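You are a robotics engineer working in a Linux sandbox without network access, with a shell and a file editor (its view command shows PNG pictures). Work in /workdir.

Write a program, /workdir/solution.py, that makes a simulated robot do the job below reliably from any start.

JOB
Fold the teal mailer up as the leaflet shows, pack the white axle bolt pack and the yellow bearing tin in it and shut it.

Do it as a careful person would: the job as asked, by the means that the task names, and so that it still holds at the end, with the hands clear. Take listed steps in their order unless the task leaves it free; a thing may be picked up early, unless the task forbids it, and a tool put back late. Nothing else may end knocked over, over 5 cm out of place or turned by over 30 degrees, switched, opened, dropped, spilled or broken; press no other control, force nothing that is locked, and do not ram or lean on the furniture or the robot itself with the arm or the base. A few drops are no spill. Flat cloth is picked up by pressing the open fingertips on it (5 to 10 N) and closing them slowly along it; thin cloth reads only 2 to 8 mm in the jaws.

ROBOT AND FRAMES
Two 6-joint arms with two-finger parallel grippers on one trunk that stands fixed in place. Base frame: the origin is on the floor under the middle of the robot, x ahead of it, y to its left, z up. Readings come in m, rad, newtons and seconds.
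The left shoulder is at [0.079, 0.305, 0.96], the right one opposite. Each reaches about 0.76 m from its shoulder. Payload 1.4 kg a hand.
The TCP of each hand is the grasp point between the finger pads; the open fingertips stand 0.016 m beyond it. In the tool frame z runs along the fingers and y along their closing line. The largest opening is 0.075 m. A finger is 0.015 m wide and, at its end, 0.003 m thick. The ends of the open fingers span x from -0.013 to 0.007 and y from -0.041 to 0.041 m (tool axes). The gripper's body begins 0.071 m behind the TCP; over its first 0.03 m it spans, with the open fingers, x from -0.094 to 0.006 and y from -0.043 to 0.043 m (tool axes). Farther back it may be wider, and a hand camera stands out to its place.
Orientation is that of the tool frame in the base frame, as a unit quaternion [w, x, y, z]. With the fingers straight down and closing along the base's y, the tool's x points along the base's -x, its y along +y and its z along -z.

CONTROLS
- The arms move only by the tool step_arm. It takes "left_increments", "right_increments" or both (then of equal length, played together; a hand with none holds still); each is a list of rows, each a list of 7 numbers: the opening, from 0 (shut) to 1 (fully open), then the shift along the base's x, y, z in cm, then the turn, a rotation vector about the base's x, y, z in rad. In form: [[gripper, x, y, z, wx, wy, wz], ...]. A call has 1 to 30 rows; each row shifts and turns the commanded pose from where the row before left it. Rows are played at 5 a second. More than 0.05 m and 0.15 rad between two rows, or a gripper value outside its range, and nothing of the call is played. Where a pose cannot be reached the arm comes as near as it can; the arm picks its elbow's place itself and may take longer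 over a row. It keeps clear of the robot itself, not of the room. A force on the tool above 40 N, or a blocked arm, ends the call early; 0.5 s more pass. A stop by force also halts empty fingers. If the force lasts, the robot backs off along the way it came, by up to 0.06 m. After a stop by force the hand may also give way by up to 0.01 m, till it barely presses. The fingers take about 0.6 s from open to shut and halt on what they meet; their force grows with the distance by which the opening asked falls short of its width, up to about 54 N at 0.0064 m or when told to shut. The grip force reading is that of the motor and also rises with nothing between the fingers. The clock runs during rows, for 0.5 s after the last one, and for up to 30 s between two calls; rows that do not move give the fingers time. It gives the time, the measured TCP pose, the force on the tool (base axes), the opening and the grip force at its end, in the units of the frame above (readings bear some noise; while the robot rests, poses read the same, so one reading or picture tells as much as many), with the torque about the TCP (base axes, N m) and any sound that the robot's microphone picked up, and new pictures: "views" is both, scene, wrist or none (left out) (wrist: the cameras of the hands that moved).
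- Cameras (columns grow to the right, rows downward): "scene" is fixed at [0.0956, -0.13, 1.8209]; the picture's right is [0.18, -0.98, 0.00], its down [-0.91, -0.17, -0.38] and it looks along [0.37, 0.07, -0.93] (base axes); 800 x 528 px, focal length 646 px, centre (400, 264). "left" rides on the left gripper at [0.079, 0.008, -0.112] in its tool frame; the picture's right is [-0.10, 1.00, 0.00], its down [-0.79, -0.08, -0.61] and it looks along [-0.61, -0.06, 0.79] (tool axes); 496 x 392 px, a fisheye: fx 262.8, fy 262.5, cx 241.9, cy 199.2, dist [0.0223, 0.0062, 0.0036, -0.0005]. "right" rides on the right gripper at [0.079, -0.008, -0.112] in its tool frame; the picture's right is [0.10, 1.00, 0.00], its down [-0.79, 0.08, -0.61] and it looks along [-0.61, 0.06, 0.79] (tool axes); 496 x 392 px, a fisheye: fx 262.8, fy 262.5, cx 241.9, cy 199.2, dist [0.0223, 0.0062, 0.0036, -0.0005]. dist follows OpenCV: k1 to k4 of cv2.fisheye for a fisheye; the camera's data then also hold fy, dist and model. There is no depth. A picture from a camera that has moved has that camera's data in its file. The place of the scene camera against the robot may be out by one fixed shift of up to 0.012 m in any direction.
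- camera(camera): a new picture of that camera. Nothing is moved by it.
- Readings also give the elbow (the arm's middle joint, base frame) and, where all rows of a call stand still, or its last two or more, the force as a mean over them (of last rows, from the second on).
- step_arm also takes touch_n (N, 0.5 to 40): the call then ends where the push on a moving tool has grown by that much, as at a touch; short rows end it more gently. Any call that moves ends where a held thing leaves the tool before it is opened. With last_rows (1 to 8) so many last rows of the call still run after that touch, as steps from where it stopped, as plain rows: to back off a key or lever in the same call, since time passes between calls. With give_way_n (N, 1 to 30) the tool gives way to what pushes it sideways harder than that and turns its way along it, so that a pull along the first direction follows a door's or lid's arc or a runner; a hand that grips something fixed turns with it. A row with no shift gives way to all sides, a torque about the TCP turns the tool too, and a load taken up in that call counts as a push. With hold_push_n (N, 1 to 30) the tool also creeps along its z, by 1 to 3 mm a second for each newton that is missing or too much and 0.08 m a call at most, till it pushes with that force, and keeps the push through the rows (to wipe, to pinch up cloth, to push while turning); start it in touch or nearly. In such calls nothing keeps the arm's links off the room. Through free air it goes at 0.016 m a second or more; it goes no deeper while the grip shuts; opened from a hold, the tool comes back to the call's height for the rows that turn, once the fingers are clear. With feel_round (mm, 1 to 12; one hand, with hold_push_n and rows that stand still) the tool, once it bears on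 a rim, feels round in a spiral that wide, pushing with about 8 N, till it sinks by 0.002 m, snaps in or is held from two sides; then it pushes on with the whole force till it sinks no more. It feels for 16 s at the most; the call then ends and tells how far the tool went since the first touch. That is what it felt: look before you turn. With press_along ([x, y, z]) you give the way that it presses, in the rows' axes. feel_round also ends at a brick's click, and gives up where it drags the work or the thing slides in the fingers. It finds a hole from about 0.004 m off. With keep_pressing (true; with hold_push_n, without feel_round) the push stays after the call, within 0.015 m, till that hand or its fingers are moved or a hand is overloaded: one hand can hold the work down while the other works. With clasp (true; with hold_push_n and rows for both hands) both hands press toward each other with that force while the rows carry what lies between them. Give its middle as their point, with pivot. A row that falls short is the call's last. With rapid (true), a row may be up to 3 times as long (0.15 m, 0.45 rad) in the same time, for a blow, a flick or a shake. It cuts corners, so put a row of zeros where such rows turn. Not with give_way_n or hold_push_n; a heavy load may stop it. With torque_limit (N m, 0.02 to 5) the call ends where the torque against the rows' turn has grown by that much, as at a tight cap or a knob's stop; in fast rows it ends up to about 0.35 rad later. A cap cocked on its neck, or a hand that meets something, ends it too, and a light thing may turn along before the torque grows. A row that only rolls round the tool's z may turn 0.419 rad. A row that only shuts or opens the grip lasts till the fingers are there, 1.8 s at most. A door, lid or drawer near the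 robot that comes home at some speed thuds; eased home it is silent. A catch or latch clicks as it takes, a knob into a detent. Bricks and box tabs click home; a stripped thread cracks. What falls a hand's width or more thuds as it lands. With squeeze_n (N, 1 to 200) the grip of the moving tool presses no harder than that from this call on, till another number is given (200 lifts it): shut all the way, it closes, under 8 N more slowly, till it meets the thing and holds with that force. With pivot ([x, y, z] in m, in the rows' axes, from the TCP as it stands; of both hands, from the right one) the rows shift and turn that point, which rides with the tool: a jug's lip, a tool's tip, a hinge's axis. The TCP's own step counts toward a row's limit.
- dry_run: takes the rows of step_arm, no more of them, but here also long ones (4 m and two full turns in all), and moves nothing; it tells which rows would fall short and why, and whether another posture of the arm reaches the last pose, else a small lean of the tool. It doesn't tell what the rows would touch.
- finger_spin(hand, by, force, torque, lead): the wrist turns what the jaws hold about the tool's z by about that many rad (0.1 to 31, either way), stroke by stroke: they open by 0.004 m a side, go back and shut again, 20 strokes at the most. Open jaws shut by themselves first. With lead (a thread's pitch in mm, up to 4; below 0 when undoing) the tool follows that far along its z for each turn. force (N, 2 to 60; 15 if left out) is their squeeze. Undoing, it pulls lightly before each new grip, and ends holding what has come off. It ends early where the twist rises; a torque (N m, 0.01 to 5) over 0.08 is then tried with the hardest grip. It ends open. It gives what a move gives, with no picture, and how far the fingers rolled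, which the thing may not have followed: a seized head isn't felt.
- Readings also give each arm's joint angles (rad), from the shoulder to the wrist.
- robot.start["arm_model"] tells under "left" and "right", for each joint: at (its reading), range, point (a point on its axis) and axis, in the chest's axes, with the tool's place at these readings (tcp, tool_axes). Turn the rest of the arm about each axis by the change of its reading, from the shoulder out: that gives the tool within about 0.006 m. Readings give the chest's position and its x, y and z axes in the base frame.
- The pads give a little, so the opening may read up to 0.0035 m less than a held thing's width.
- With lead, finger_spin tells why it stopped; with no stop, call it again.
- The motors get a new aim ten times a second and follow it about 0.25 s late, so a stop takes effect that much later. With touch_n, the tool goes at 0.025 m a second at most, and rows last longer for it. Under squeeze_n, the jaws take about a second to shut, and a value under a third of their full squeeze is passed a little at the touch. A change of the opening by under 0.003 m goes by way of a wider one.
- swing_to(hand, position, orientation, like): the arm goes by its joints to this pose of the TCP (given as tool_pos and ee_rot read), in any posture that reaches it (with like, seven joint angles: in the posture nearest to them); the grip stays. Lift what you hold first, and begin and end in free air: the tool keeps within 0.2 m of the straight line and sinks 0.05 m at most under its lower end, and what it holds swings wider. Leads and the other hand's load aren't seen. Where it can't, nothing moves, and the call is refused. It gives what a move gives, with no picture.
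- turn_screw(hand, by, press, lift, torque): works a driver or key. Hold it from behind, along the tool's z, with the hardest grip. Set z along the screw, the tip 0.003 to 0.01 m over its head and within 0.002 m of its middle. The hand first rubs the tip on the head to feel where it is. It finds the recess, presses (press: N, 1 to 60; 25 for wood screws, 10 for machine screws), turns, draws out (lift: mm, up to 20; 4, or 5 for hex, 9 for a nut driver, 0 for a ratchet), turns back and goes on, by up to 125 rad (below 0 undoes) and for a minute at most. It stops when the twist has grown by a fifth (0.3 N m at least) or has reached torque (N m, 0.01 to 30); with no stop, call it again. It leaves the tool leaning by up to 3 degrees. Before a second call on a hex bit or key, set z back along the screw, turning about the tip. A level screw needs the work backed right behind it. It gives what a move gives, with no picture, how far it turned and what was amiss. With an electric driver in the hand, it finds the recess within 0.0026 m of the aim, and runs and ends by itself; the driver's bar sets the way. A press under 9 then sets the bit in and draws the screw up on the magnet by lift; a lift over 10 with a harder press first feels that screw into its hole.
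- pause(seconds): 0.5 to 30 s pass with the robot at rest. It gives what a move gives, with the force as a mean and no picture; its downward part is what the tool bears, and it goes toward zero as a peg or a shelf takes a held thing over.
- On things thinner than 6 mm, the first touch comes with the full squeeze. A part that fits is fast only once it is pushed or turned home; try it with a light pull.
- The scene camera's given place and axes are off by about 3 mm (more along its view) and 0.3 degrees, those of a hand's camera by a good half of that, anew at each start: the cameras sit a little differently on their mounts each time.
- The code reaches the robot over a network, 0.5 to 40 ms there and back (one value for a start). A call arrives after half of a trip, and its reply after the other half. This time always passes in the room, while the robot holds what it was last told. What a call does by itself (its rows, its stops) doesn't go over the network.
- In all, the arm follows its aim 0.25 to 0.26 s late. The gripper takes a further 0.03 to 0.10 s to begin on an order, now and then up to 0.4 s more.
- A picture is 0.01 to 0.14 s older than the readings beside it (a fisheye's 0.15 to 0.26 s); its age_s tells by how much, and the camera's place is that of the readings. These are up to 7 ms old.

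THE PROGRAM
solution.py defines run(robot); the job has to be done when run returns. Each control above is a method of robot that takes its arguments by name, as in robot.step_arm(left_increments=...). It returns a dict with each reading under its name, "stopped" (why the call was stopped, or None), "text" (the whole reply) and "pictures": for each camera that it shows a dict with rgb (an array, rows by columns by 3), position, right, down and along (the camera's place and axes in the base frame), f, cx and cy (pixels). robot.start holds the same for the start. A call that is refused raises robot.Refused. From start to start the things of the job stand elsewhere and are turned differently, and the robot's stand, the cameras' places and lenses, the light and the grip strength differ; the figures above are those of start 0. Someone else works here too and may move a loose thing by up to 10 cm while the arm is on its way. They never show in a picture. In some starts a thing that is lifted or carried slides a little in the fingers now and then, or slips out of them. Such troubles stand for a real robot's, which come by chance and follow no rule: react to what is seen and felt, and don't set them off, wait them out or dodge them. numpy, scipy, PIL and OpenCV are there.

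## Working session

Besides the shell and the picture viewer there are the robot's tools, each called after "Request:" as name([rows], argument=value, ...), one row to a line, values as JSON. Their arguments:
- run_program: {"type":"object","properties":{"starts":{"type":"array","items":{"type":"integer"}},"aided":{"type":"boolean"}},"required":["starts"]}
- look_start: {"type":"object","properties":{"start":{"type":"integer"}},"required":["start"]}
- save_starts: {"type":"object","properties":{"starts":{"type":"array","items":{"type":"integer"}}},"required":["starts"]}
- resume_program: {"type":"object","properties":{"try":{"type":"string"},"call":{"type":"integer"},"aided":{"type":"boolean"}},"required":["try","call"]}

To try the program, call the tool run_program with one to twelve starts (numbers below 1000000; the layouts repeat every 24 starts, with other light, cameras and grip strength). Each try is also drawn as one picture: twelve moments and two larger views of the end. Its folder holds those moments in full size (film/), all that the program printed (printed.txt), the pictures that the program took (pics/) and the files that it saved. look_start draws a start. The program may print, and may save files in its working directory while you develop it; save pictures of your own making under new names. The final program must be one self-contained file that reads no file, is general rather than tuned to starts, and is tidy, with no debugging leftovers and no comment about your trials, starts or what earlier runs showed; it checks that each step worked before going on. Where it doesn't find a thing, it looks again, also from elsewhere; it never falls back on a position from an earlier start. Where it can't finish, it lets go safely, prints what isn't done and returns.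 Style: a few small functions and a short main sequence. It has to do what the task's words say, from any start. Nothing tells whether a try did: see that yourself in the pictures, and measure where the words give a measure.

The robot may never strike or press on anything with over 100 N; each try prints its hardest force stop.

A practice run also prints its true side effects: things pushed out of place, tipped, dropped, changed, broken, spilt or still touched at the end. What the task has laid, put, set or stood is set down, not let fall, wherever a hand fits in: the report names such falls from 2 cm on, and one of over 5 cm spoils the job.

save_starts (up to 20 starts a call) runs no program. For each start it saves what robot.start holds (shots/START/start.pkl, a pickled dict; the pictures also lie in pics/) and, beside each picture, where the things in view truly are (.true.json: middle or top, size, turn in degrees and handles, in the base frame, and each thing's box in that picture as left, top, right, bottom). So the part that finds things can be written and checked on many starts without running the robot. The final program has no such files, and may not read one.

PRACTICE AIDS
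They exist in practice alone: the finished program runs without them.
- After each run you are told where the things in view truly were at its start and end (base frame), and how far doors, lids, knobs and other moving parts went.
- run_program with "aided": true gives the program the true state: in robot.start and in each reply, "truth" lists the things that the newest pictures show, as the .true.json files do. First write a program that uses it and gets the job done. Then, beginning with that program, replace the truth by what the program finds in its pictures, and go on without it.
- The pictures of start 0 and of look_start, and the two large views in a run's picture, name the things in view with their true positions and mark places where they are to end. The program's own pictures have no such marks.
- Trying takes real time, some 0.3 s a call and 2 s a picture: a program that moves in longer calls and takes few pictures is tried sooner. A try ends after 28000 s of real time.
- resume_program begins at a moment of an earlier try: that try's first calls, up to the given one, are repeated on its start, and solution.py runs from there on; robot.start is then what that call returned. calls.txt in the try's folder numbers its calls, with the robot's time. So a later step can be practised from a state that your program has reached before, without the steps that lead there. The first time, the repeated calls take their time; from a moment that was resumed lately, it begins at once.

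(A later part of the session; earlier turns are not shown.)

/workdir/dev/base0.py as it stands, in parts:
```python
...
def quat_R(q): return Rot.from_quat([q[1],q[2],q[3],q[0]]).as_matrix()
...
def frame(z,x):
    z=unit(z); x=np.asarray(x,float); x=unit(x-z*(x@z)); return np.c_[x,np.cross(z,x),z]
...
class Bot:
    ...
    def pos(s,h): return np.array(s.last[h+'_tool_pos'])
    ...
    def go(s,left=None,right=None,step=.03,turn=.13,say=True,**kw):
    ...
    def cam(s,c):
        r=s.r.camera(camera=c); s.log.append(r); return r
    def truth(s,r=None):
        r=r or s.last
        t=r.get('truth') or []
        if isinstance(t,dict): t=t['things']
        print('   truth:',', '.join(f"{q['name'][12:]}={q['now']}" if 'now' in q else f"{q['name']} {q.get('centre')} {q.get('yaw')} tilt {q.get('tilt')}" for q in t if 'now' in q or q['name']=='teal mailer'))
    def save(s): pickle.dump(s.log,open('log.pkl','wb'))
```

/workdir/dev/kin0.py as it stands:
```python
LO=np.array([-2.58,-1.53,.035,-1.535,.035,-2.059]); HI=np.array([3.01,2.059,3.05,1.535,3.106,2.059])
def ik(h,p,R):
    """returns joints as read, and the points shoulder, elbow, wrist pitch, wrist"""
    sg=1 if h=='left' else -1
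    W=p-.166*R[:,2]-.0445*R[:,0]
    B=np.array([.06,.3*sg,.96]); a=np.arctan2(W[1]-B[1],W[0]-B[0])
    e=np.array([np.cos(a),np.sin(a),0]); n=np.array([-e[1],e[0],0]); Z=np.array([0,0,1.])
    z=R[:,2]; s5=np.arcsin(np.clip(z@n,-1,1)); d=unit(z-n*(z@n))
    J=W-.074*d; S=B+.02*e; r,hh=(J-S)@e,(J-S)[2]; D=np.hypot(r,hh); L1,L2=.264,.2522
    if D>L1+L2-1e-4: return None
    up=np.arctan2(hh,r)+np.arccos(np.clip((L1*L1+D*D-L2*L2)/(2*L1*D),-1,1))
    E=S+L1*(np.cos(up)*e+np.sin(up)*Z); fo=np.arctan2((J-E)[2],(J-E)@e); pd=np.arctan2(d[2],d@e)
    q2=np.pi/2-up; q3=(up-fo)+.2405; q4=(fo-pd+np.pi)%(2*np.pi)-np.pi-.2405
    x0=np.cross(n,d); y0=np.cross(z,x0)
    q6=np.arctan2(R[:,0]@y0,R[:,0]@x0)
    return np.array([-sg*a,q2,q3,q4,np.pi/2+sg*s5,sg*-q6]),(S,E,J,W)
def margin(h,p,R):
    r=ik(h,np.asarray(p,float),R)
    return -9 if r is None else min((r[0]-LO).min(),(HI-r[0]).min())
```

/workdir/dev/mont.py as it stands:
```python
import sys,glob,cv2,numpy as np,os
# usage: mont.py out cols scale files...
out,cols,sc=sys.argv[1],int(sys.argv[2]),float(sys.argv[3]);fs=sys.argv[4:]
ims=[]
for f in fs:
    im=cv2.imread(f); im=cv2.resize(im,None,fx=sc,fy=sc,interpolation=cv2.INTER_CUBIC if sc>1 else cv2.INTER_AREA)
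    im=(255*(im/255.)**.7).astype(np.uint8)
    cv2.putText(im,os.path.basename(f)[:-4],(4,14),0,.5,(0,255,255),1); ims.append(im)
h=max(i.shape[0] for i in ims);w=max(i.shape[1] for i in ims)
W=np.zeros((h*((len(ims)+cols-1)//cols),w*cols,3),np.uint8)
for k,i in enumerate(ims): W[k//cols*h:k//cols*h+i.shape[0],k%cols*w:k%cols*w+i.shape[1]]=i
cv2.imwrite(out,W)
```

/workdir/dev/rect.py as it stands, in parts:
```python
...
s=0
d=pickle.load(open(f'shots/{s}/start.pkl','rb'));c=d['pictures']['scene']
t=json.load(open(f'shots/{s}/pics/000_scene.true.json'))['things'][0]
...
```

View /workdir/pics/a.png

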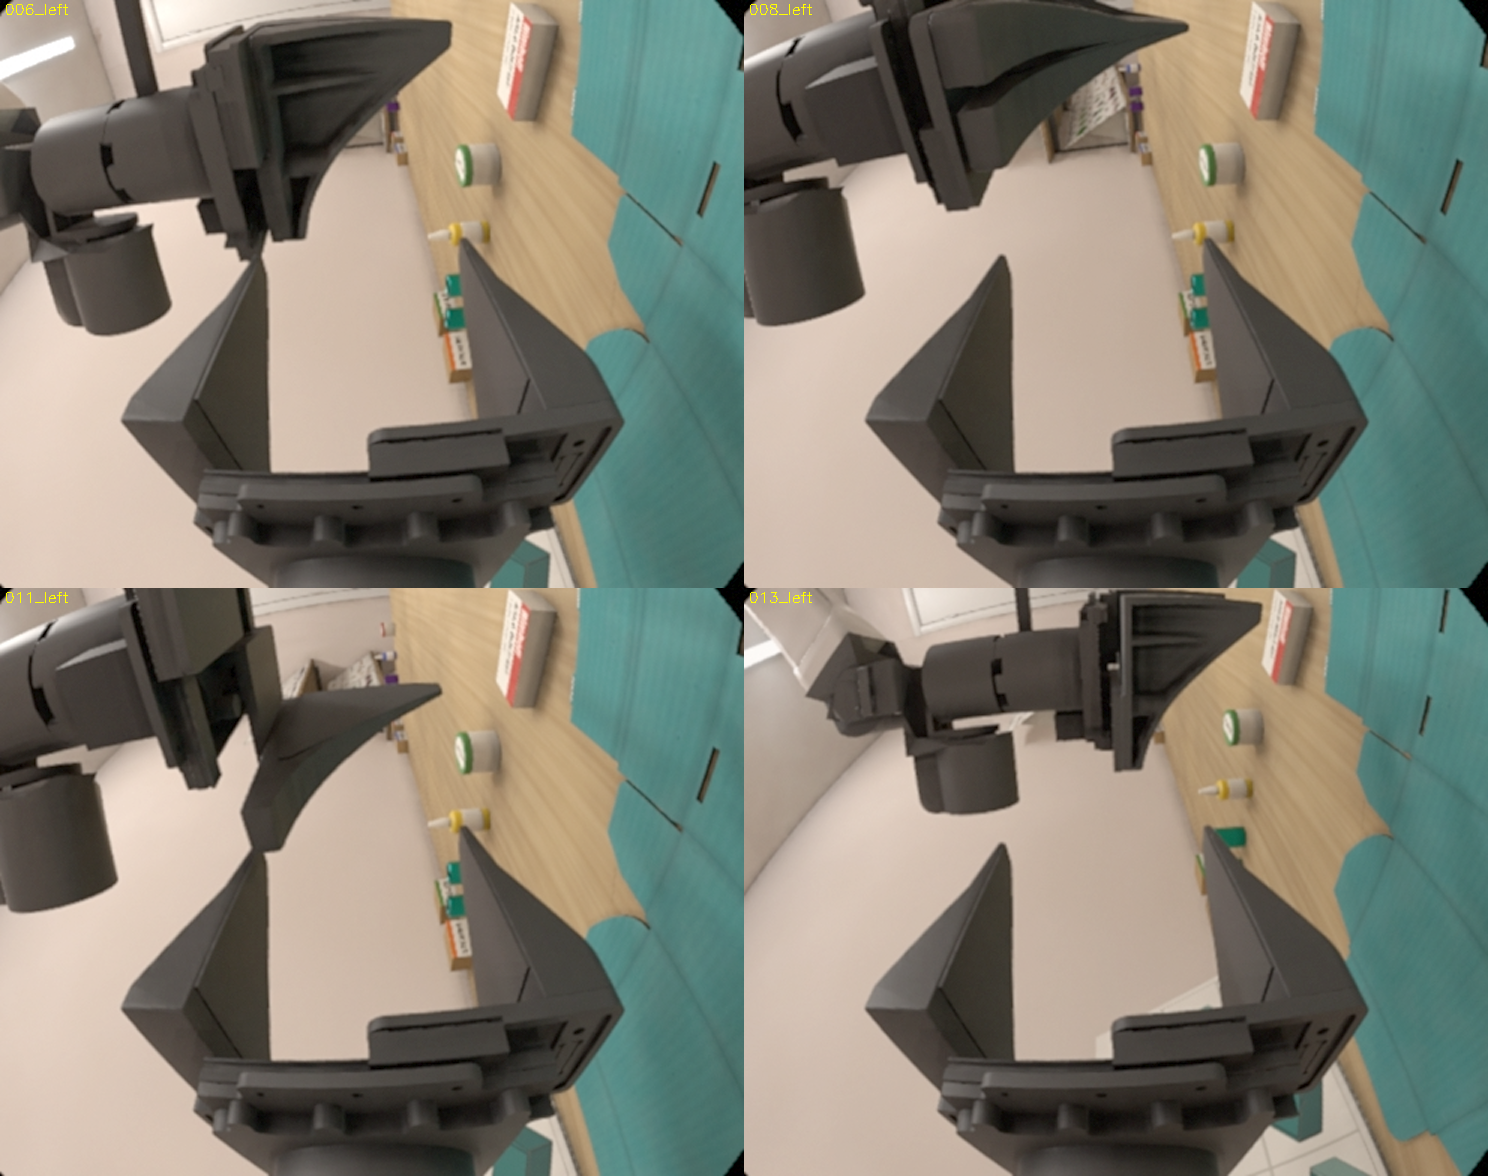

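```bash
cd /workdir; cat > dev/cam0.py <<'E'
def project(c,P):
    d=np.asarray(P,float)-np.array(c['position']);x=d@np.array(c['right']);y=d@np.array(c['down']);z=d@np.array(c['along'])
    if 'dist' not in c: return np.stack([c['cx']+c['f']*x/z,c['cy']+c['f']*y/z],-1)
    r=np.hypot(x,y)+1e-12;t=np.arctan2(r,z);k=c['dist'];t2=t*t;td=t*(1+t2*(k[0]+t2*(k[1]+t2*(k[2]+t2*k[3]))))
    return np.stack([c['cx']+c['f']*td*x/r,c['cy']+c['fy']*td*y/r],-1)
E
cat > dev/t.py <<'E'
exec(open('dev/base0.py').read());exec(open('dev/cam0.py').read())
L=pickle.load(open('runs/004_start4/log.pkl','rb'))
out=[]
for i,pl in((4,'x'),(6,'y')):
    r=L[i-1];c=L[i]['pictures']['left'];p=np.array(r['right_tool_pos']);R=quat_R(r['right_ee_rot'])
    k=4;a,z=np.meshgrid(np.arange(-110*k,60*k)/k/1e3,np.arange(-170*k,30*k)/k/1e3)
    P=p+z[...,None]*R[:,2]+(a[...,None]*R[:,0]+.004*R[:,1] if pl=='x' else (a[...,None]+.025)*R[:,1]+.0*R[:,0])
    m=project(c,P).astype(np.float32);im=cv2.remap(c['rgb'],m[...,0],m[...,1],cv2.INTER_CUBIC);im=(255*(im/255.)**.6).astype(np.uint8)
    for u in range(-110,60,10):
        for v in range(-170,30,10): cv2.circle(im,((u+110)*k,(v+170)*k),1,(255,0,0),-1)
        cv2.putText(im,str(u+(25 if pl=='y' else 0)),((u+110)*k-10,12),0,.35,(0,0,255))
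    for v in range(-170,30,10): cv2.putText(im,str(v),(0,(v+170)*k+4),0,.35,(0,0,255))
    out.append(im)
cv2.imwrite('pics/a.png',np.hstack(out)[...,::-1])
E
python3 dev/t.py
cat > dev/e3.py <<'E'
def run(robot):
    b=Bot(robot)
    m=[t for t in robot.start['truth'] if t['name']=='teal mailer'][0]
    a=np.radians(m['yaw']);B=np.array([[np.cos(a),-np.sin(a),0],[np.sin(a),np.cos(a),0],[0,0,1]]);O=np.array([*m['centre'][:2],.74])
    P=lambda u,v,w: O+B@np.array([u,v,w])/1000
    U,V,W=B.T
    RL=frame(-W+.6*U,-V)
    b.go(left=[(P(-30,0,120),RL,0)],right=[(P(245,0,120),frame(-W,-V),0)])
    b.go(left=[(P(40,0,40),)],right=[(P(245,0,40),)],views='both')
    b.go(left=[(P(40,0,0),)],step=.004,touch_n=5)
    b.go(right=[(P(245,0,0),)],step=.004,touch_n=5,views='both'); b.truth()
    b.go(left=[(b.p['left']-[0,0,.004],)])
    z=(b.pos('right')[2]-.74)*1000
    b.go(right=[(P(226,0,z),)],step=.003,views='both'); b.truth()
    b.go(right=[(P(222,0,z),)],step=.003,views='both'); b.truth()
    b.go(right=[(P(219,0,z+15),)],step=.003,views='both'); b.truth()
    b.go(right=[(P(205,0,z+25),)],step=.003,views='both'); b.truth()
    b.save()
E
cat dev/base0.py dev/kin0.py dev/e3.py > solution.py
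```

```text
(no output)
```

View /workdir/pics/a.png

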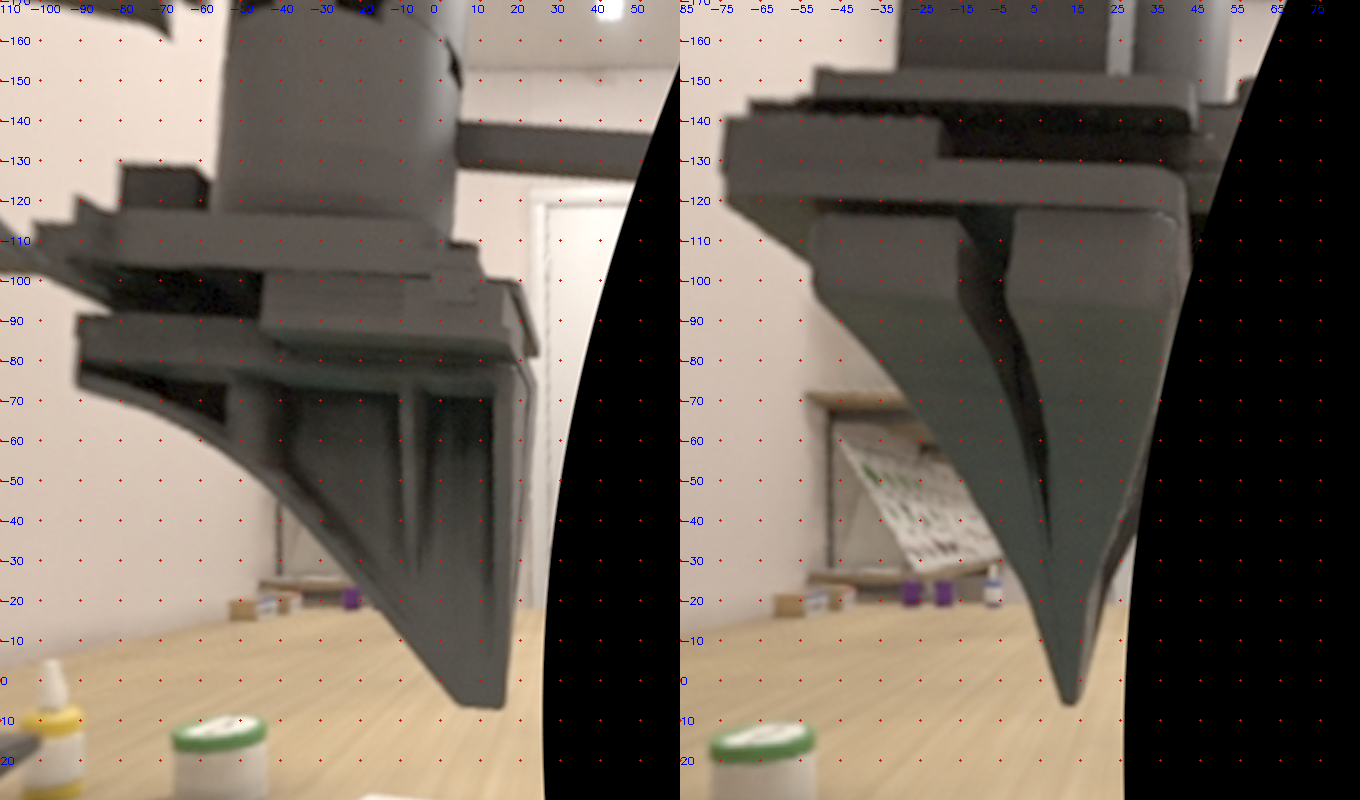

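Request:
run_program(starts=[4], aided=true)

```text
start 4: the program ran to its end; ended at 14 s after 9 calls; force stops 0; side effects: none; picture: runs/005_start4/film.png
truly, at the start (base frame, m): teal mailer middle [0.408, -0.007, 0.741], turned -87.0 degrees; white axle bolt pack middle [0.44, -0.298, 0.751], turned -17.0 degrees; teal mailer inside top [0.412, -0.006, 0.743], turned -87.0 degrees; yellow bearing tin middle [0.468, 0.393, 0.75], turned 156.0 degrees; teal mailer right front ear middle [0.325, -0.133, 0.741], turned to -0.0 degrees (shut 90.0, open 0.0); teal mailer left inner wall middle [0.398, 0.186, 0.741], turned to 0.0 degrees (shut 90.0, open 0.0); teal mailer front wall middle [0.318, -0.011, 0.741], turned to 0.0 degrees (shut 90.0, open 0.0); teal mailer left wall top middle [0.4, 0.154, 0.741], turned to 0.0 degrees (shut 90.0, open 0.0); teal mailer left front ear middle [0.313, 0.111, 0.741], turned to -0.0 degrees (shut 90.0, open 0.0); teal mailer left outer wall middle [0.402, 0.121, 0.741], turned to 0.0 degrees (shut 90.0, open 0.0); teal mailer right outer wall middle [0.415, -0.134, 0.741], turned to 0.0 degrees (shut 90.0, open 0.0); teal mailer right wall top middle [0.417, -0.167, 0.741], turned to 0.0 degrees (shut 90.0, open 0.0); teal mailer right inner wall middle [0.418, -0.199, 0.741], turned to 0.0 degrees (shut 90.0, open 0.0); teal mailer left back ear middle [0.492, 0.12, 0.741], turned to 0.0 degrees (shut 90.0, open 0.0); teal mailer right back ear middle [0.504, -0.124, 0.741], turned to 0.0 degrees (shut 90.0, open 0.0); teal mailer back wall middle [0.499, -0.002, 0.741], turned to -0.0 degrees (shut 90.0, open 0.0)
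truly, at the end (base frame, m): teal mailer middle [0.408, -0.006, 0.741], turned -87.0 degrees; white axle bolt pack middle [0.44, -0.298, 0.751], turned -17.0 degrees; teal mailer inside top [0.412, -0.006, 0.743], turned -87.0 degrees; yellow bearing tin middle [0.468, 0.393, 0.75], turned 156.0 degrees; teal mailer right inner wall middle [0.418, -0.199, 0.741], turned to -0.0 degrees (shut 90.0, open 0.0); teal mailer right wall top middle [0.417, -0.167, 0.741], turned to -0.0 degrees (shut 90.0, open 0.0); teal mailer right outer wall middle [0.415, -0.134, 0.741], turned to 0.0 degrees (shut 90.0, open 0.0); teal mailer back wall middle [0.499, -0.002, 0.741], turned to -0.0 degrees (shut 90.0, open 0.0); teal mailer front wall middle [0.318, -0.011, 0.741], turned to 0.0 degrees (shut 90.0, open 0.0); teal mailer right back ear middle [0.504, -0.124, 0.741], turned to 0.0 degrees (shut 90.0, open 0.0); teal mailer right front ear middle [0.325, -0.133, 0.741], turned to -0.0 degrees (shut 90.0, open 0.0); teal mailer left outer wall middle [0.402, 0.121, 0.742], turned to 0.0 degrees (shut 90.0, open 0.0); teal mailer left back ear middle [0.492, 0.12, 0.741], turned to 0.0 degrees (shut 90.0, open 0.0); teal mailer lid middle [0.589, 0.003, 0.741], turned to -0.0 degrees (shut 90.0, open 0.0); teal mailer left front ear middle [0.313, 0.111, 0.741], turned to -0.0 degrees (shut 90.0, open 0.0); teal mailer right lid wing middle [0.596, -0.106, 0.741], turned to 0.0 degrees (shut 90.0, open 0.0)
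truly, parts that move: teal mailer right front ear turns from 90 (shut) to 0 (open) degrees: -0 at the start, -0 to -0 on the way, -0 at the end; teal mailer left inner wall turns from 90 (shut) to 0 (open) degrees: 0 at the start, 0 to 0 on the way, 0 at the end; teal mailer front wall turns from 90 (shut) to 0 (open) degrees: 0 at the start, 0 to 0 on the way, 0 at the end; teal mailer left wall top turns from 90 (shut) to 0 (open) degrees: 0 at the start, 0 to 0 on the way, 0 at the end; teal mailer left front ear turns from 90 (shut) to 0 (open) degrees: -0 at the start, -0 to -0 on the way, -0 at the end; teal mailer left outer wall turns from 90 (shut) to 0 (open) degrees: 0 at the start, 0 to 0 on the way, 0 at the end; teal mailer right outer wall turns from 90 (shut) to 0 (open) degrees: 0 at the start, 0 to 0 on the way, 0 at the end; teal mailer right wall top turns from 90 (shut) to 0 (open) degrees: 0 at the start, 0 to 0 on the way, -0 at the end
ce on the tool changed by as much as was asked; the commanded pose now lies on the row's line, as far along as the tool got
  | stopped in row 10 (right hand): the force on the tool changed by as much as was asked; the commanded pose now lies on the row's line, as far along as the tool got
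   truth: teal mailer [0.408, -0.007, 0.741] -87.0 tilt 0, right inner wall=0.0, right wall top=0.0, right outer wall=0.0, back wall=-0.0, front wall=0.0, right back ear=0.0, right front ear=-0.0, left outer wall=0.0, left back ear=0.0, lid=-0.0, left front ear=-0.0, right lid wing=0.0
t=8.0 l cmd [ 0.4109 -0.0461  0.7711] err mm [-0.4 -0.2  2.6] deg [-0.1 -0.3 -0. ] F [-0.9, 0.9, 2.0] w 0.0002 q [0.58, 0.92, 0.0, 1.46, 0.42, 1.14, 0.71]
t=9.7 r cmd [ 0.4198 -0.2327  0.7562] err mm [ 1.  -3.9  0. ] deg [-0.2 -0.1 -0. ] F [2.0, -2.1, 0.6] w 0.0 q [0.16, 0.78, 0.0, 1.67, 0.68, 1.58, 0.12]
   truth: teal mailer [0.408, -0.007, 0.741] -87.0 tilt 0, right inner wall=0.0, right wall top=0.0, right outer wall=0.0, back wall=-0.0, front wall=0.0, right back ear=0.0, right front ear=-0.0, left outer wall=0.0, left back ear=0.0, lid=-0.0, left front ear=-0.0, right lid wing=0.0
t=10.6 r cmd [ 0.4196 -0.2287  0.7562] err mm [ 0.9 -7.2 -0.1] deg [-0.8 -0.2  0.1] F [-0.9, -2.0, 0.8] w 0.0 q [0.17, 0.78, 0.0, 1.67, 0.68, 1.59, 0.12]
   truth: teal mailer [0.408, -0.007, 0.741] -87.0 tilt 0, right inner wall=0.0, right wall top=0.0, right outer wall=0.0, back wall=-0.0, front wall=0.0, right back ear=0.0, right front ear=-0.0, left outer wall=0.0, left back ear=0.0, lid=-0.0, left front ear=-0.0, right lid wing=0.0
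t=12.4 r cmd [ 0.4195 -0.2257  0.7712] err mm [-0.7 -3.3 -4.2] deg [-0.6  0.2 -0. ] F [0.4, -0.6, -1.0] w 0.0 q [0.18, 0.76, 0.0, 1.66, 0.72, 1.58, 0.14]
   truth: teal mailer [0.408, -0.006, 0.741] -87.0 tilt 0, right inner wall=-0.0, right wall top=-0.0, right outer wall=0.0, back wall=-0.0, front wall=0.0, right back ear=0.0, right front ear=-0.0, left outer wall=0.0, left back ear=0.0, lid=-0.0, left front ear=-0.0, right lid wing=0.0
t=14.2 r cmd [ 0.4187 -0.2117  0.7812] err mm [-1.6 -3.6 -4. ] deg [-0.6  0.2 -0. ] F [-2.4, -1.4, -0.8] w 0.0 q [0.22, 0.74, 0.0, 1.65, 0.75, 1.58, 0.17]
   truth: teal mailer [0.408, -0.006, 0.741] -87.0 tilt 0, right inner wall=-0.0, right wall top=-0.0, right outer wall=0.0, back wall=-0.0, front wall=0.0, right back ear=0.0, right front ear=-0.0, left outer wall=0.0, left back ear=0.0, lid=-0.0, left front ear=-0.0, right lid wing=0.0
```

```bash
cd /workdir; P=runs/005_start4; grep -v truth $P/printed.txt | cut -c1-200 | head -12; ls $P/pics | grep png | tr '\n' ' '; python3 dev/mont.py pics/a.png 3 1 $(ls $P/pics/*right.png | tail -5) $(ls $P/pics/*left.png | tail -1)
```

```text
t=2.0 l cmd [0.4064 0.023  0.86  ] err mm [-0.7  1.8 -1.1] deg [0.6 0.3 0.1] F [-4.6, 2.3, 0.7] w 0.0002 q [0.45, 0.64, 0.0, 1.57, 0.66, 1.11, 0.57]
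t=2.0 r cmd [ 0.4208 -0.2517  0.86  ] err mm [-2.2  0.8  1.6] deg [-0.1  0.2 -0.3] F [-2.5, 0.1, 0.6] w 0.0 q [0.13, 0.59, 0.0, 1.54, 1.02, 1.57, 0.08]
t=3.4 l cmd [ 0.4101 -0.0469  0.78  ] err mm [-0.8  0.6  2.9] deg [ 0.1  0.4 -0.1] F [2.9, -1.2, -0.5] w 0.0002 q [0.59, 0.9, 0.0, 1.45, 0.46, 1.14, 0.71]
t=3.4 r cmd [ 0.4208 -0.2517  0.78  ] err mm [2.1 1.9 2.9] deg [-0.1 -0.6 -0.3] F [0.0, -0.4, 0.6] w 0.0 q [0.13, 0.72, 0.0, 1.65, 0.76, 1.57, 0.08]
t=4.7 l cmd [ 0.4101 -0.0469  0.74  ] err mm [ 0.8  0.8 35.1] deg [-0.   0.2  0. ] F [0.2, -0.1, -1.3] w 0.0002 q [0.58, 0.92, 0.0, 1.45, 0.43, 1.14, 0.71]
STOP stopped in row 4 (left hand): the force on the tool changed by as much as was asked; the commanded pose now lies on the row's line, as far along as the tool got
  | stopped in row 4 (left hand): the force on the tool changed by as much as was asked; the commanded pose now lies on the row's line, as far along as the tool got
t=7.2 r cmd [ 0.4208 -0.2517  0.74  ] err mm [ 2.   2.1 16.2] deg [-0.1 -0.5 -0.3] F [0.2, -0.1, 0.7] w 0.0 q [0.13, 0.78, 0.0, 1.67, 0.68, 1.57, 0.08]
STOP stopped in row 10 (right hand): the force on the tool changed by as much as was asked; the commanded pose now lies on the row's line, as far along as the tool got
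  | stopped in row 10 (right hand): the force on the tool changed by as much as was asked; the commanded pose now lies on the row's line, as far along as the tool got
t=8.0 l cmd [ 0.4109 -0.0461  0.7711] err mm [-0.4 -0.2  2.6] deg [-0.1 -0.3 -0. ] F [-0.9, 0.9, 2.0] w 0.0002 q [0.58, 0.92, 0.0, 1.46, 0.42, 1.14, 0.71]
t=9.7 r cmd [ 0.4198 -0.2327  0.7562] err mm [ 1.  -3.9  0. ] deg [-0.2 -0.1 -0. ] F [2.0, -2.1, 0.6] w 0.0 q [0.16, 0.78, 0.0, 1.67, 0.68, 1.58, 0.12]
000_left.png 000_right.png 000_scene.png 002_left.png 002_right.png 002_scene.png 004_right.png 004_scene.png 006_right.png 006_scene.png 007_right.png 007_scene.png 008_right.png 008_scene.png 009_right.png 009_scene.png 
```

View /workdir/pics/a.png

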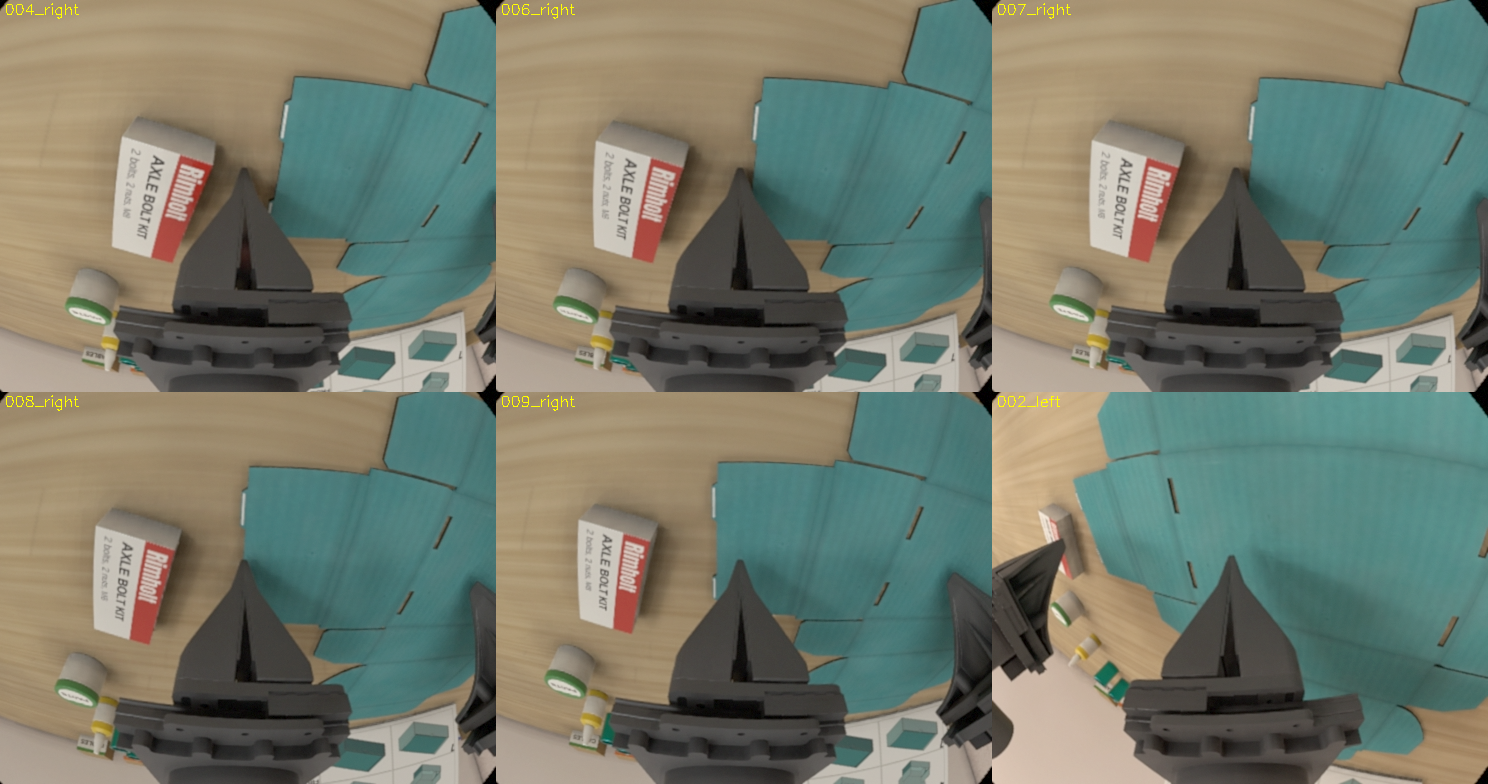

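```bash
cd /workdir
cat > dev/e3.py <<'E'
def run(robot):
    b=Bot(robot)
    m=[t for t in robot.start['truth'] if t['name']=='teal mailer'][0]
    a=np.radians(m['yaw']);B=np.array([[np.cos(a),-np.sin(a),0],[np.sin(a),np.cos(a),0],[0,0,1]]);O=np.array([*m['centre'][:2],.74])
    P=lambda u,v,w: O+B@np.array([u,v,w])/1000
    U,V,W=B.T
    RL=frame(-W+.6*U,-V)
    b.go(left=[(P(-30,0,120),RL,0)],right=[(P(245,0,120),frame(-W,-V),0)])
    b.go(left=[(P(40,0,30),)],right=[(P(240,0,30),)])
    for z in(15,10,5,0,-5,-10):
        b.go(left=[(P(40,0,z),),(None,),(None,)],right=[(P(240,0,max(z,0)),),(None,),(None,)],step=.005)
    b.go(right=[(P(240,0,4),)],step=.003,views='wrist')
    for u,z in((222,4),(214,4),(206,4),(206,14),(203,24),(195,34)):
        b.go(right=[(P(u,0,z),)],step=.003,views='wrist'); b.truth()
    b.save()
E
cat dev/base0.py dev/kin0.py dev/e3.py > solution.py
```

```text
(no output)
```

Request:
run_program(starts=[4], aided=true)

```text
start 4: the program ran to its end; ended at 20 s after 15 calls; force stops 0; side effects: mailer is still touched; mailer right inner is still touched; picture: runs/006_start4/film.png
truly, at the start (base frame, m): teal mailer middle [0.408, -0.007, 0.741], turned -87.0 degrees; white axle bolt pack middle [0.44, -0.298, 0.751], turned -17.0 degrees; teal mailer inside top [0.412, -0.006, 0.743], turned -87.0 degrees; yellow bearing tin middle [0.468, 0.393, 0.75], turned 156.0 degrees; teal mailer right front ear middle [0.325, -0.133, 0.741], turned to -0.0 degrees (shut 90.0, open 0.0); teal mailer left inner wall middle [0.398, 0.186, 0.741], turned to 0.0 degrees (shut 90.0, open 0.0); teal mailer front wall middle [0.318, -0.011, 0.741], turned to 0.0 degrees (shut 90.0, open 0.0); teal mailer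 left wall top middle [0.4, 0.154, 0.741], turned to 0.0 degrees (shut 90.0, open 0.0); teal mailer left front ear middle [0.313, 0.111, 0.741], turned to -0.0 degrees (shut 90.0, open 0.0); teal mailer left outer wall middle [0.402, 0.121, 0.741], turned to 0.0 degrees (shut 90.0, open 0.0); teal mailer right outer wall middle [0.415, -0.134, 0.741], turned to 0.0 degrees (shut 90.0, open 0.0); teal mailer right wall top middle [0.417, -0.167, 0.741], turned to 0.0 degrees (shut 90.0, open 0.0); teal mailer right inner wall middle [0.418, -0.199, 0.741], turned to 0.0 degrees (shut 90.0, open 0.0); teal mailer left back ear middle [0.492, 0.12, 0.741], turned to 0.0 degrees (shut 90.0, open 0.0); teal mailer right back ear middle [0.504, -0.124, 0.741], turned to 0.0 degrees (shut 90.0, open 0.0); teal mailer back wall middle [0.499, -0.002, 0.741], turned to -0.0 degrees (shut 90.0, open 0.0)
truly, at the end (base frame, m): teal mailer middle [0.411, -0.014, 0.741], turned -87.0 degrees; white axle bolt pack middle [0.44, -0.298, 0.751], turned -17.0 degrees; teal mailer inside top [0.415, -0.014, 0.743], turned -87.0 degrees; yellow bearing tin middle [0.468, 0.393, 0.75], turned 156.0 degrees; teal mailer right inner wall middle [0.422, -0.206, 0.75], turned to 5.8 degrees (shut 90.0, open 0.0); teal mailer right wall top middle [0.42, -0.174, 0.743], turned to 5.9 degrees (shut 90.0, open 0.0); teal mailer back wall middle [0.502, -0.009, 0.741], turned to 0.0 degrees (shut 90.0, open 0.0); teal mailer right outer wall middle [0.418, -0.142, 0.742], turned to 1.0 degrees (shut 90.0, open 0.0); teal mailer front wall middle [0.321, -0.019, 0.742], turned to 0.1 degrees (shut 90.0, open 0.0); teal mailer right back ear middle [0.508, -0.131, 0.741], turned to 0.0 degrees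 (shut 90.0, open 0.0); teal mailer right front ear middle [0.328, -0.141, 0.742], turned to 0.0 degrees (shut 90.0, open 0.0); teal mailer left outer wall middle [0.404, 0.114, 0.742], turned to 0.1 degrees (shut 90.0, open 0.0); teal mailer left back ear middle [0.494, 0.113, 0.742], turned to 0.0 degrees (shut 90.0, open 0.0); teal mailer lid middle [0.592, -0.004, 0.742], turned to -0.0 degrees (shut 90.0, open 0.0); teal mailer left front ear middle [0.315, 0.103, 0.742], turned to -0.0 degrees (shut 90.0, open 0.0); teal mailer right lid wing middle [0.599, -0.113, 0.742], turned to 0.0 degrees (shut 90.0, open 0.0)
truly, parts that move: teal mailer right front ear turns from 90 (shut) to 0 (open) degrees: -0 at the start, -0 to -0 on the way, 0 at the end; teal mailer left inner wall turns from 90 (shut) to 0 (open) degrees: 0 at the start, 0 to 0 on the way, 0 at the end; teal mailer front wall turns from 90 (shut) to 0 (open) degrees: 0 at the start, 0 to 0.1 on the way, 0.1 at the end; teal mailer left wall top turns from 90 (shut) to 0 (open) degrees: 0 at the start, 0 to 0 on the way, 0 at the end; teal mailer left front ear turns from 90 (shut) to 0 (open) degrees: -0 at the start, -0 to -0 on the way, -0 at the end; teal mailer left outer wall turns from 90 (shut) to 0 (open) degrees: 0 at the start, 0 to 0.1 on the way, 0.1 at the end; teal mailer right outer wall turns from 90 (shut) to 0 (open) degrees: 0 at the start, 0 to 1 on the way, 1 at the end; teal mailer right wall top turns from 90 (shut) to 0 (open) degrees: 0 at the start, 0 to 5.9 on the way, 5.9 at the end
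1]
   truth: teal mailer [0.411, -0.014, 0.741] -87.0 tilt 0, right inner wall=-0.0, right wall top=-0.0, back wall=0.0, right outer wall=0.0, front wall=0.1, right back ear=0.0, right front ear=0.0, left outer wall=0.1, left back ear=0.0, lid=-0.0, left front ear=-0.0, right lid wing=0.0
t=14.2 r cmd [ 0.4192 -0.2207  0.744 ] err mm [  2.7 -24.1  12.5] deg [-4.5 -0.6  0.1] F [-2.5, -5.3, 7.0] w 0.0 q [0.17, 0.79, 0.0, 1.66, 0.7, 1.65, 0.12]
   truth: teal mailer [0.411, -0.014, 0.741] -87.0 tilt 0, right inner wall=-0.0, right wall top=-0.0, back wall=0.0, right outer wall=0.0, front wall=0.1, right back ear=0.0, right front ear=0.0, left outer wall=0.1, left back ear=0.0, lid=-0.0, left front ear=-0.0, right lid wing=0.0
t=15.3 r cmd [ 0.4188 -0.2127  0.744 ] err mm [  2.6 -25.9  12.7] deg [-5.3 -0.6  0.1] F [-2.0, -6.8, 6.8] w 0.0 q [0.19, 0.79, 0.0, 1.65, 0.71, 1.66, 0.14]
   truth: teal mailer [0.411, -0.014, 0.741] -87.0 tilt 0, right inner wall=-0.0, right wall top=-0.0, back wall=0.0, right outer wall=0.0, front wall=0.1, right back ear=0.0, right front ear=0.0, left outer wall=0.1, left back ear=0.0, lid=-0.0, left front ear=-0.0, right lid wing=0.0
t=16.7 r cmd [ 0.4188 -0.2127  0.754 ] err mm [  2.3 -23.7   3. ] deg [-4.9 -0.6 -0. ] F [0.1, -4.8, 0.3] w 0.0 q [0.2, 0.79, 0.0, 1.65, 0.71, 1.66, 0.14]
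   truth: teal mailer [0.411, -0.014, 0.741] -87.0 tilt 0, right inner wall=0.0, right wall top=-0.0, back wall=0.0, right outer wall=0.0, front wall=0.1, right back ear=0.0, right front ear=0.0, left outer wall=0.1, left back ear=0.0, lid=-0.0, left front ear=-0.0, right lid wing=0.0
t=18.0 r cmd [ 0.4186 -0.2097  0.764 ] err mm [  2.5 -26.7  -3.6] deg [-5.  -0.5 -0.1] F [2.3, -4.7, -1.4] w 0.0 q [0.2, 0.79, 0.0, 1.64, 0.72, 1.66, 0.15]
   truth: teal mailer [0.411, -0.014, 0.741] -87.0 tilt 0, right inner wall=0.6, right wall top=0.7, back wall=0.0, right outer wall=0.9, front wall=0.1, right back ear=0.0, right front ear=0.0, left outer wall=0.1, left back ear=0.0, lid=-0.0, left front ear=-0.0, right lid wing=0.0
t=19.5 r cmd [ 0.4182 -0.2017  0.774 ] err mm [  3.  -32.5  -2.4] deg [-6.1 -0.4 -0. ] F [2.0, -7.4, 0.5] w 0.0 q [0.21, 0.77, 0.0, 1.62, 0.76, 1.68, 0.16]
   truth: teal mailer [0.411, -0.014, 0.741] -87.0 tilt 0, right inner wall=5.8, right wall top=5.9, back wall=0.0, right outer wall=1.0, front wall=0.1, right back ear=0.0, right front ear=0.0, left outer wall=0.1, left back ear=0.0, lid=-0.0, left front ear=-0.0, right lid wing=0.0
```

```bash
cd /workdir; P=$(ls -d runs/* | tail -1); cut -c1-130 $P/printed.txt | head -20; python3 dev/mont.py pics/a.png 3 1 $(ls $P/pics/*right.png | tail -6)
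```

```text
t=2.0 l cmd [0.4064 0.023  0.86  ] err mm [-0.5  2.2 -0.5] deg [ 0.7 -0.1  0. ] F [-5.5, 2.1, 0.5] w 0.0002 q [0.46, 0.63, 0.0, 1.
t=2.0 r cmd [ 0.4208 -0.2517  0.86  ] err mm [-2.5  0.9  1.2] deg [-0.2  0.3 -0.3] F [-0.2, 0.4, 0.9] w 0.0 q [0.13, 0.59, 0.0, 1.
t=3.3 l cmd [ 0.4101 -0.0469  0.77  ] err mm [-1.5  1.1  2.9] deg [ 0.2  0.2 -0.1] F [-6.5, 4.5, 1.9] w 0.0002 q [0.59, 0.92, 0.0,
t=3.3 r cmd [ 0.4206 -0.2467  0.77  ] err mm [ 1.2 -1.1  2.2] deg [-0.1 -0.2 -0.3] F [1.3, -0.5, 0.9] w 0.0 q [0.13, 0.75, 0.0, 1.
t=4.8 l cmd [ 0.4101 -0.0469  0.755 ] err mm [ 0.  -0.4  8.6] deg [-0.   0.1 -0.1] F [-3.3, 1.4, 2.7] w 0.0002 q [0.59, 0.94, 0.0,
t=4.8 r cmd [ 0.4206 -0.2467  0.755 ] err mm [ 1.4 -0.5  1.8] deg [-0.1 -0.2 -0.3] F [-1.2, -0.4, 0.3] w 0.0 q [0.14, 0.78, 0.0, 1
t=6.0 l cmd [ 0.4101 -0.0469  0.75  ] err mm [ 0.4 -1.2 13.3] deg [-0.4  0.  -0.3] F [-2.6, 1.9, 3.9] w 0.0002 q [0.59, 0.94, 0.0,
t=6.0 r cmd [ 0.4206 -0.2467  0.75  ] err mm [ 1.1 -0.2  6. ] deg [-0.1 -0.3 -0.3] F [0.2, 0.2, 3.9] w 0.0 q [0.14, 0.78, 0.0, 1.6
t=7.1 l cmd [ 0.4101 -0.0469  0.745 ] err mm [ 1.3 -3.  18. ] deg [-1.  -0.1 -0.1] F [-3.3, 3.2, 4.7] w 0.0002 q [0.59, 0.95, 0.0,
t=7.1 r cmd [ 0.4206 -0.2467  0.745 ] err mm [ 1.1 -0.3 10.9] deg [-0.1 -0.3 -0.3] F [-0.2, -0.8, 6.7] w 0.0 q [0.14, 0.78, 0.0, 1
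t=8.2 l cmd [ 0.4101 -0.0469  0.74  ] err mm [ 1.8 -3.3 22.3] deg [-1.6  0.1 -0.3] F [-2.1, 3.3, 6.7] w 0.0002 q [0.58, 0.95, 0.0,
t=8.2 r cmd [ 0.4206 -0.2467  0.74  ] err mm [ 1.1 -0.5 15.9] deg [-0.1 -0.2 -0.3] F [-2.4, -0.6, 9.0] w 0.0 q [0.14, 0.78, 0.0, 1
t=9.3 l cmd [ 0.4101 -0.0469  0.735 ] err mm [ 2.9 -5.2 26.9] deg [-2.3  0.2 -0.4] F [-1.2, 3.2, 8.1] w 0.0002 q [0.58, 0.96, 0.0,
t=9.3 r cmd [ 0.4206 -0.2467  0.74  ] err mm [ 1.1 -0.5 15.9] deg [-0.1 -0.2 -0.3] F [-1.8, -1.0, 8.3] w 0.0 q [0.14, 0.78, 0.0, 1
t=10.4 l cmd [ 0.4101 -0.0469  0.73  ] err mm [ 3.8 -5.8 31.3] deg [-3.   0.4 -0.4] F [-3.2, 4.5, 9.5] w 0.0002 q [0.58, 0.96, 0.0
t=10.4 r cmd [ 0.4206 -0.2467  0.74  ] err mm [ 1.1 -0.5 15.9] deg [-0.1 -0.3 -0.3] F [-1.2, -0.7, 8.3] w 0.0 q [0.14, 0.78, 0.0, 
t=11.3 r cmd [ 0.4206 -0.2467  0.744 ] err mm [ 1.2 -0.6 12.1] deg [-0.1 -0.3 -0.3] F [0.2, -0.1, 4.8] w 0.0 q [0.13, 0.78, 0.0, 1
t=13.1 r cmd [ 0.4196 -0.2287  0.744 ] err mm [  2.1 -16.7  12.4] deg [-2.9 -0.5 -0. ] F [-1.0, -4.4, 6.6] w 0.0 q [0.16, 0.78, 0.
   truth: teal mailer [0.411, -0.014, 0.741] -87.0 tilt 0, right inner wall=-0.0, right wall top=-0.0, back wall=0.0, right outer 
t=14.2 r cmd [ 0.4192 -0.2207  0.744 ] err mm [  2.7 -24.1  12.5] deg [-4.5 -0.6  0.1] F [-2.5, -5.3, 7.0] w 0.0 q [0.17, 0.79, 0.
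```

View /workdir/pics/a.png

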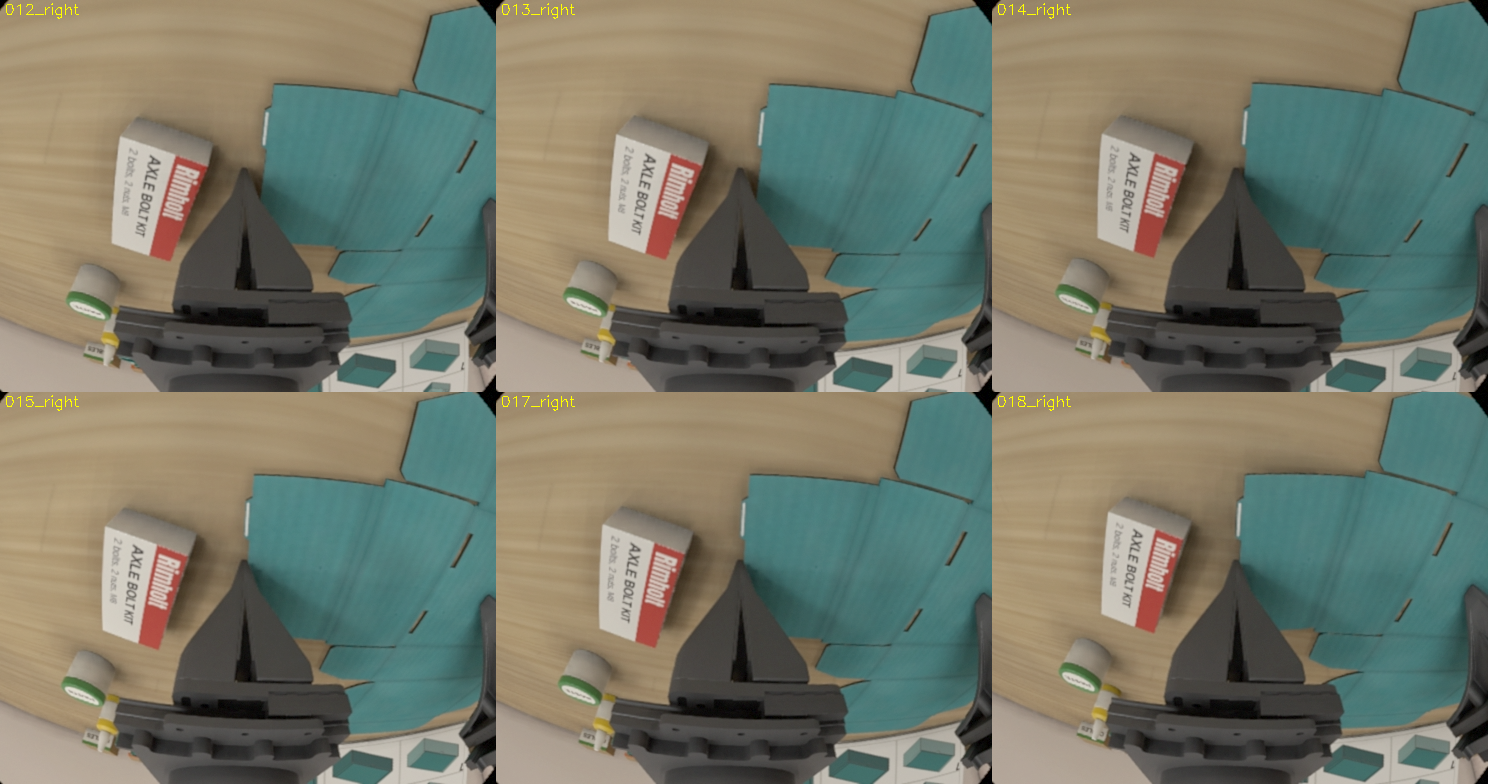

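```bash
cd /workdir
cat > dev/e4.py <<'E'
def run(robot):
    b=Bot(robot)
    import os; print(os.getcwd(), os.path.exists('/workdir/runs/006_start4/log.pkl'))
    a=np.radians(-87);B=np.array([[np.cos(a),-np.sin(a),0],[np.sin(a),np.cos(a),0],[0,0,1]]);O=np.array([.408,-.007,.74])
    P=lambda u,v,w: O+B@np.array([u,v,w])/1000
    U,V,W=B.T
    b.p['left']=P(40,0,-10);b.R['left']=frame(-W+.6*U,-V);b.p['right']=P(195,0,34);b.R['right']=frame(-W,-V);b.g={'left':0,'right':0}
    for u,z in((193,48),(188,60),(178,70),(165,75),(150,75),(135,70),(120,60)):
        b.go(right=[(P(u,0,z),)],step=.005,views='wrist'); b.truth()
    b.go(right=[(P(220,0,60),)],step=.01,views='both'); b.truth()
    b.r.pause(seconds=10); b.truth(b.cam('right'))
    b.save()
E
cat dev/base0.py dev/kin0.py dev/e4.py > solution.py
```

```text
(no output)
```

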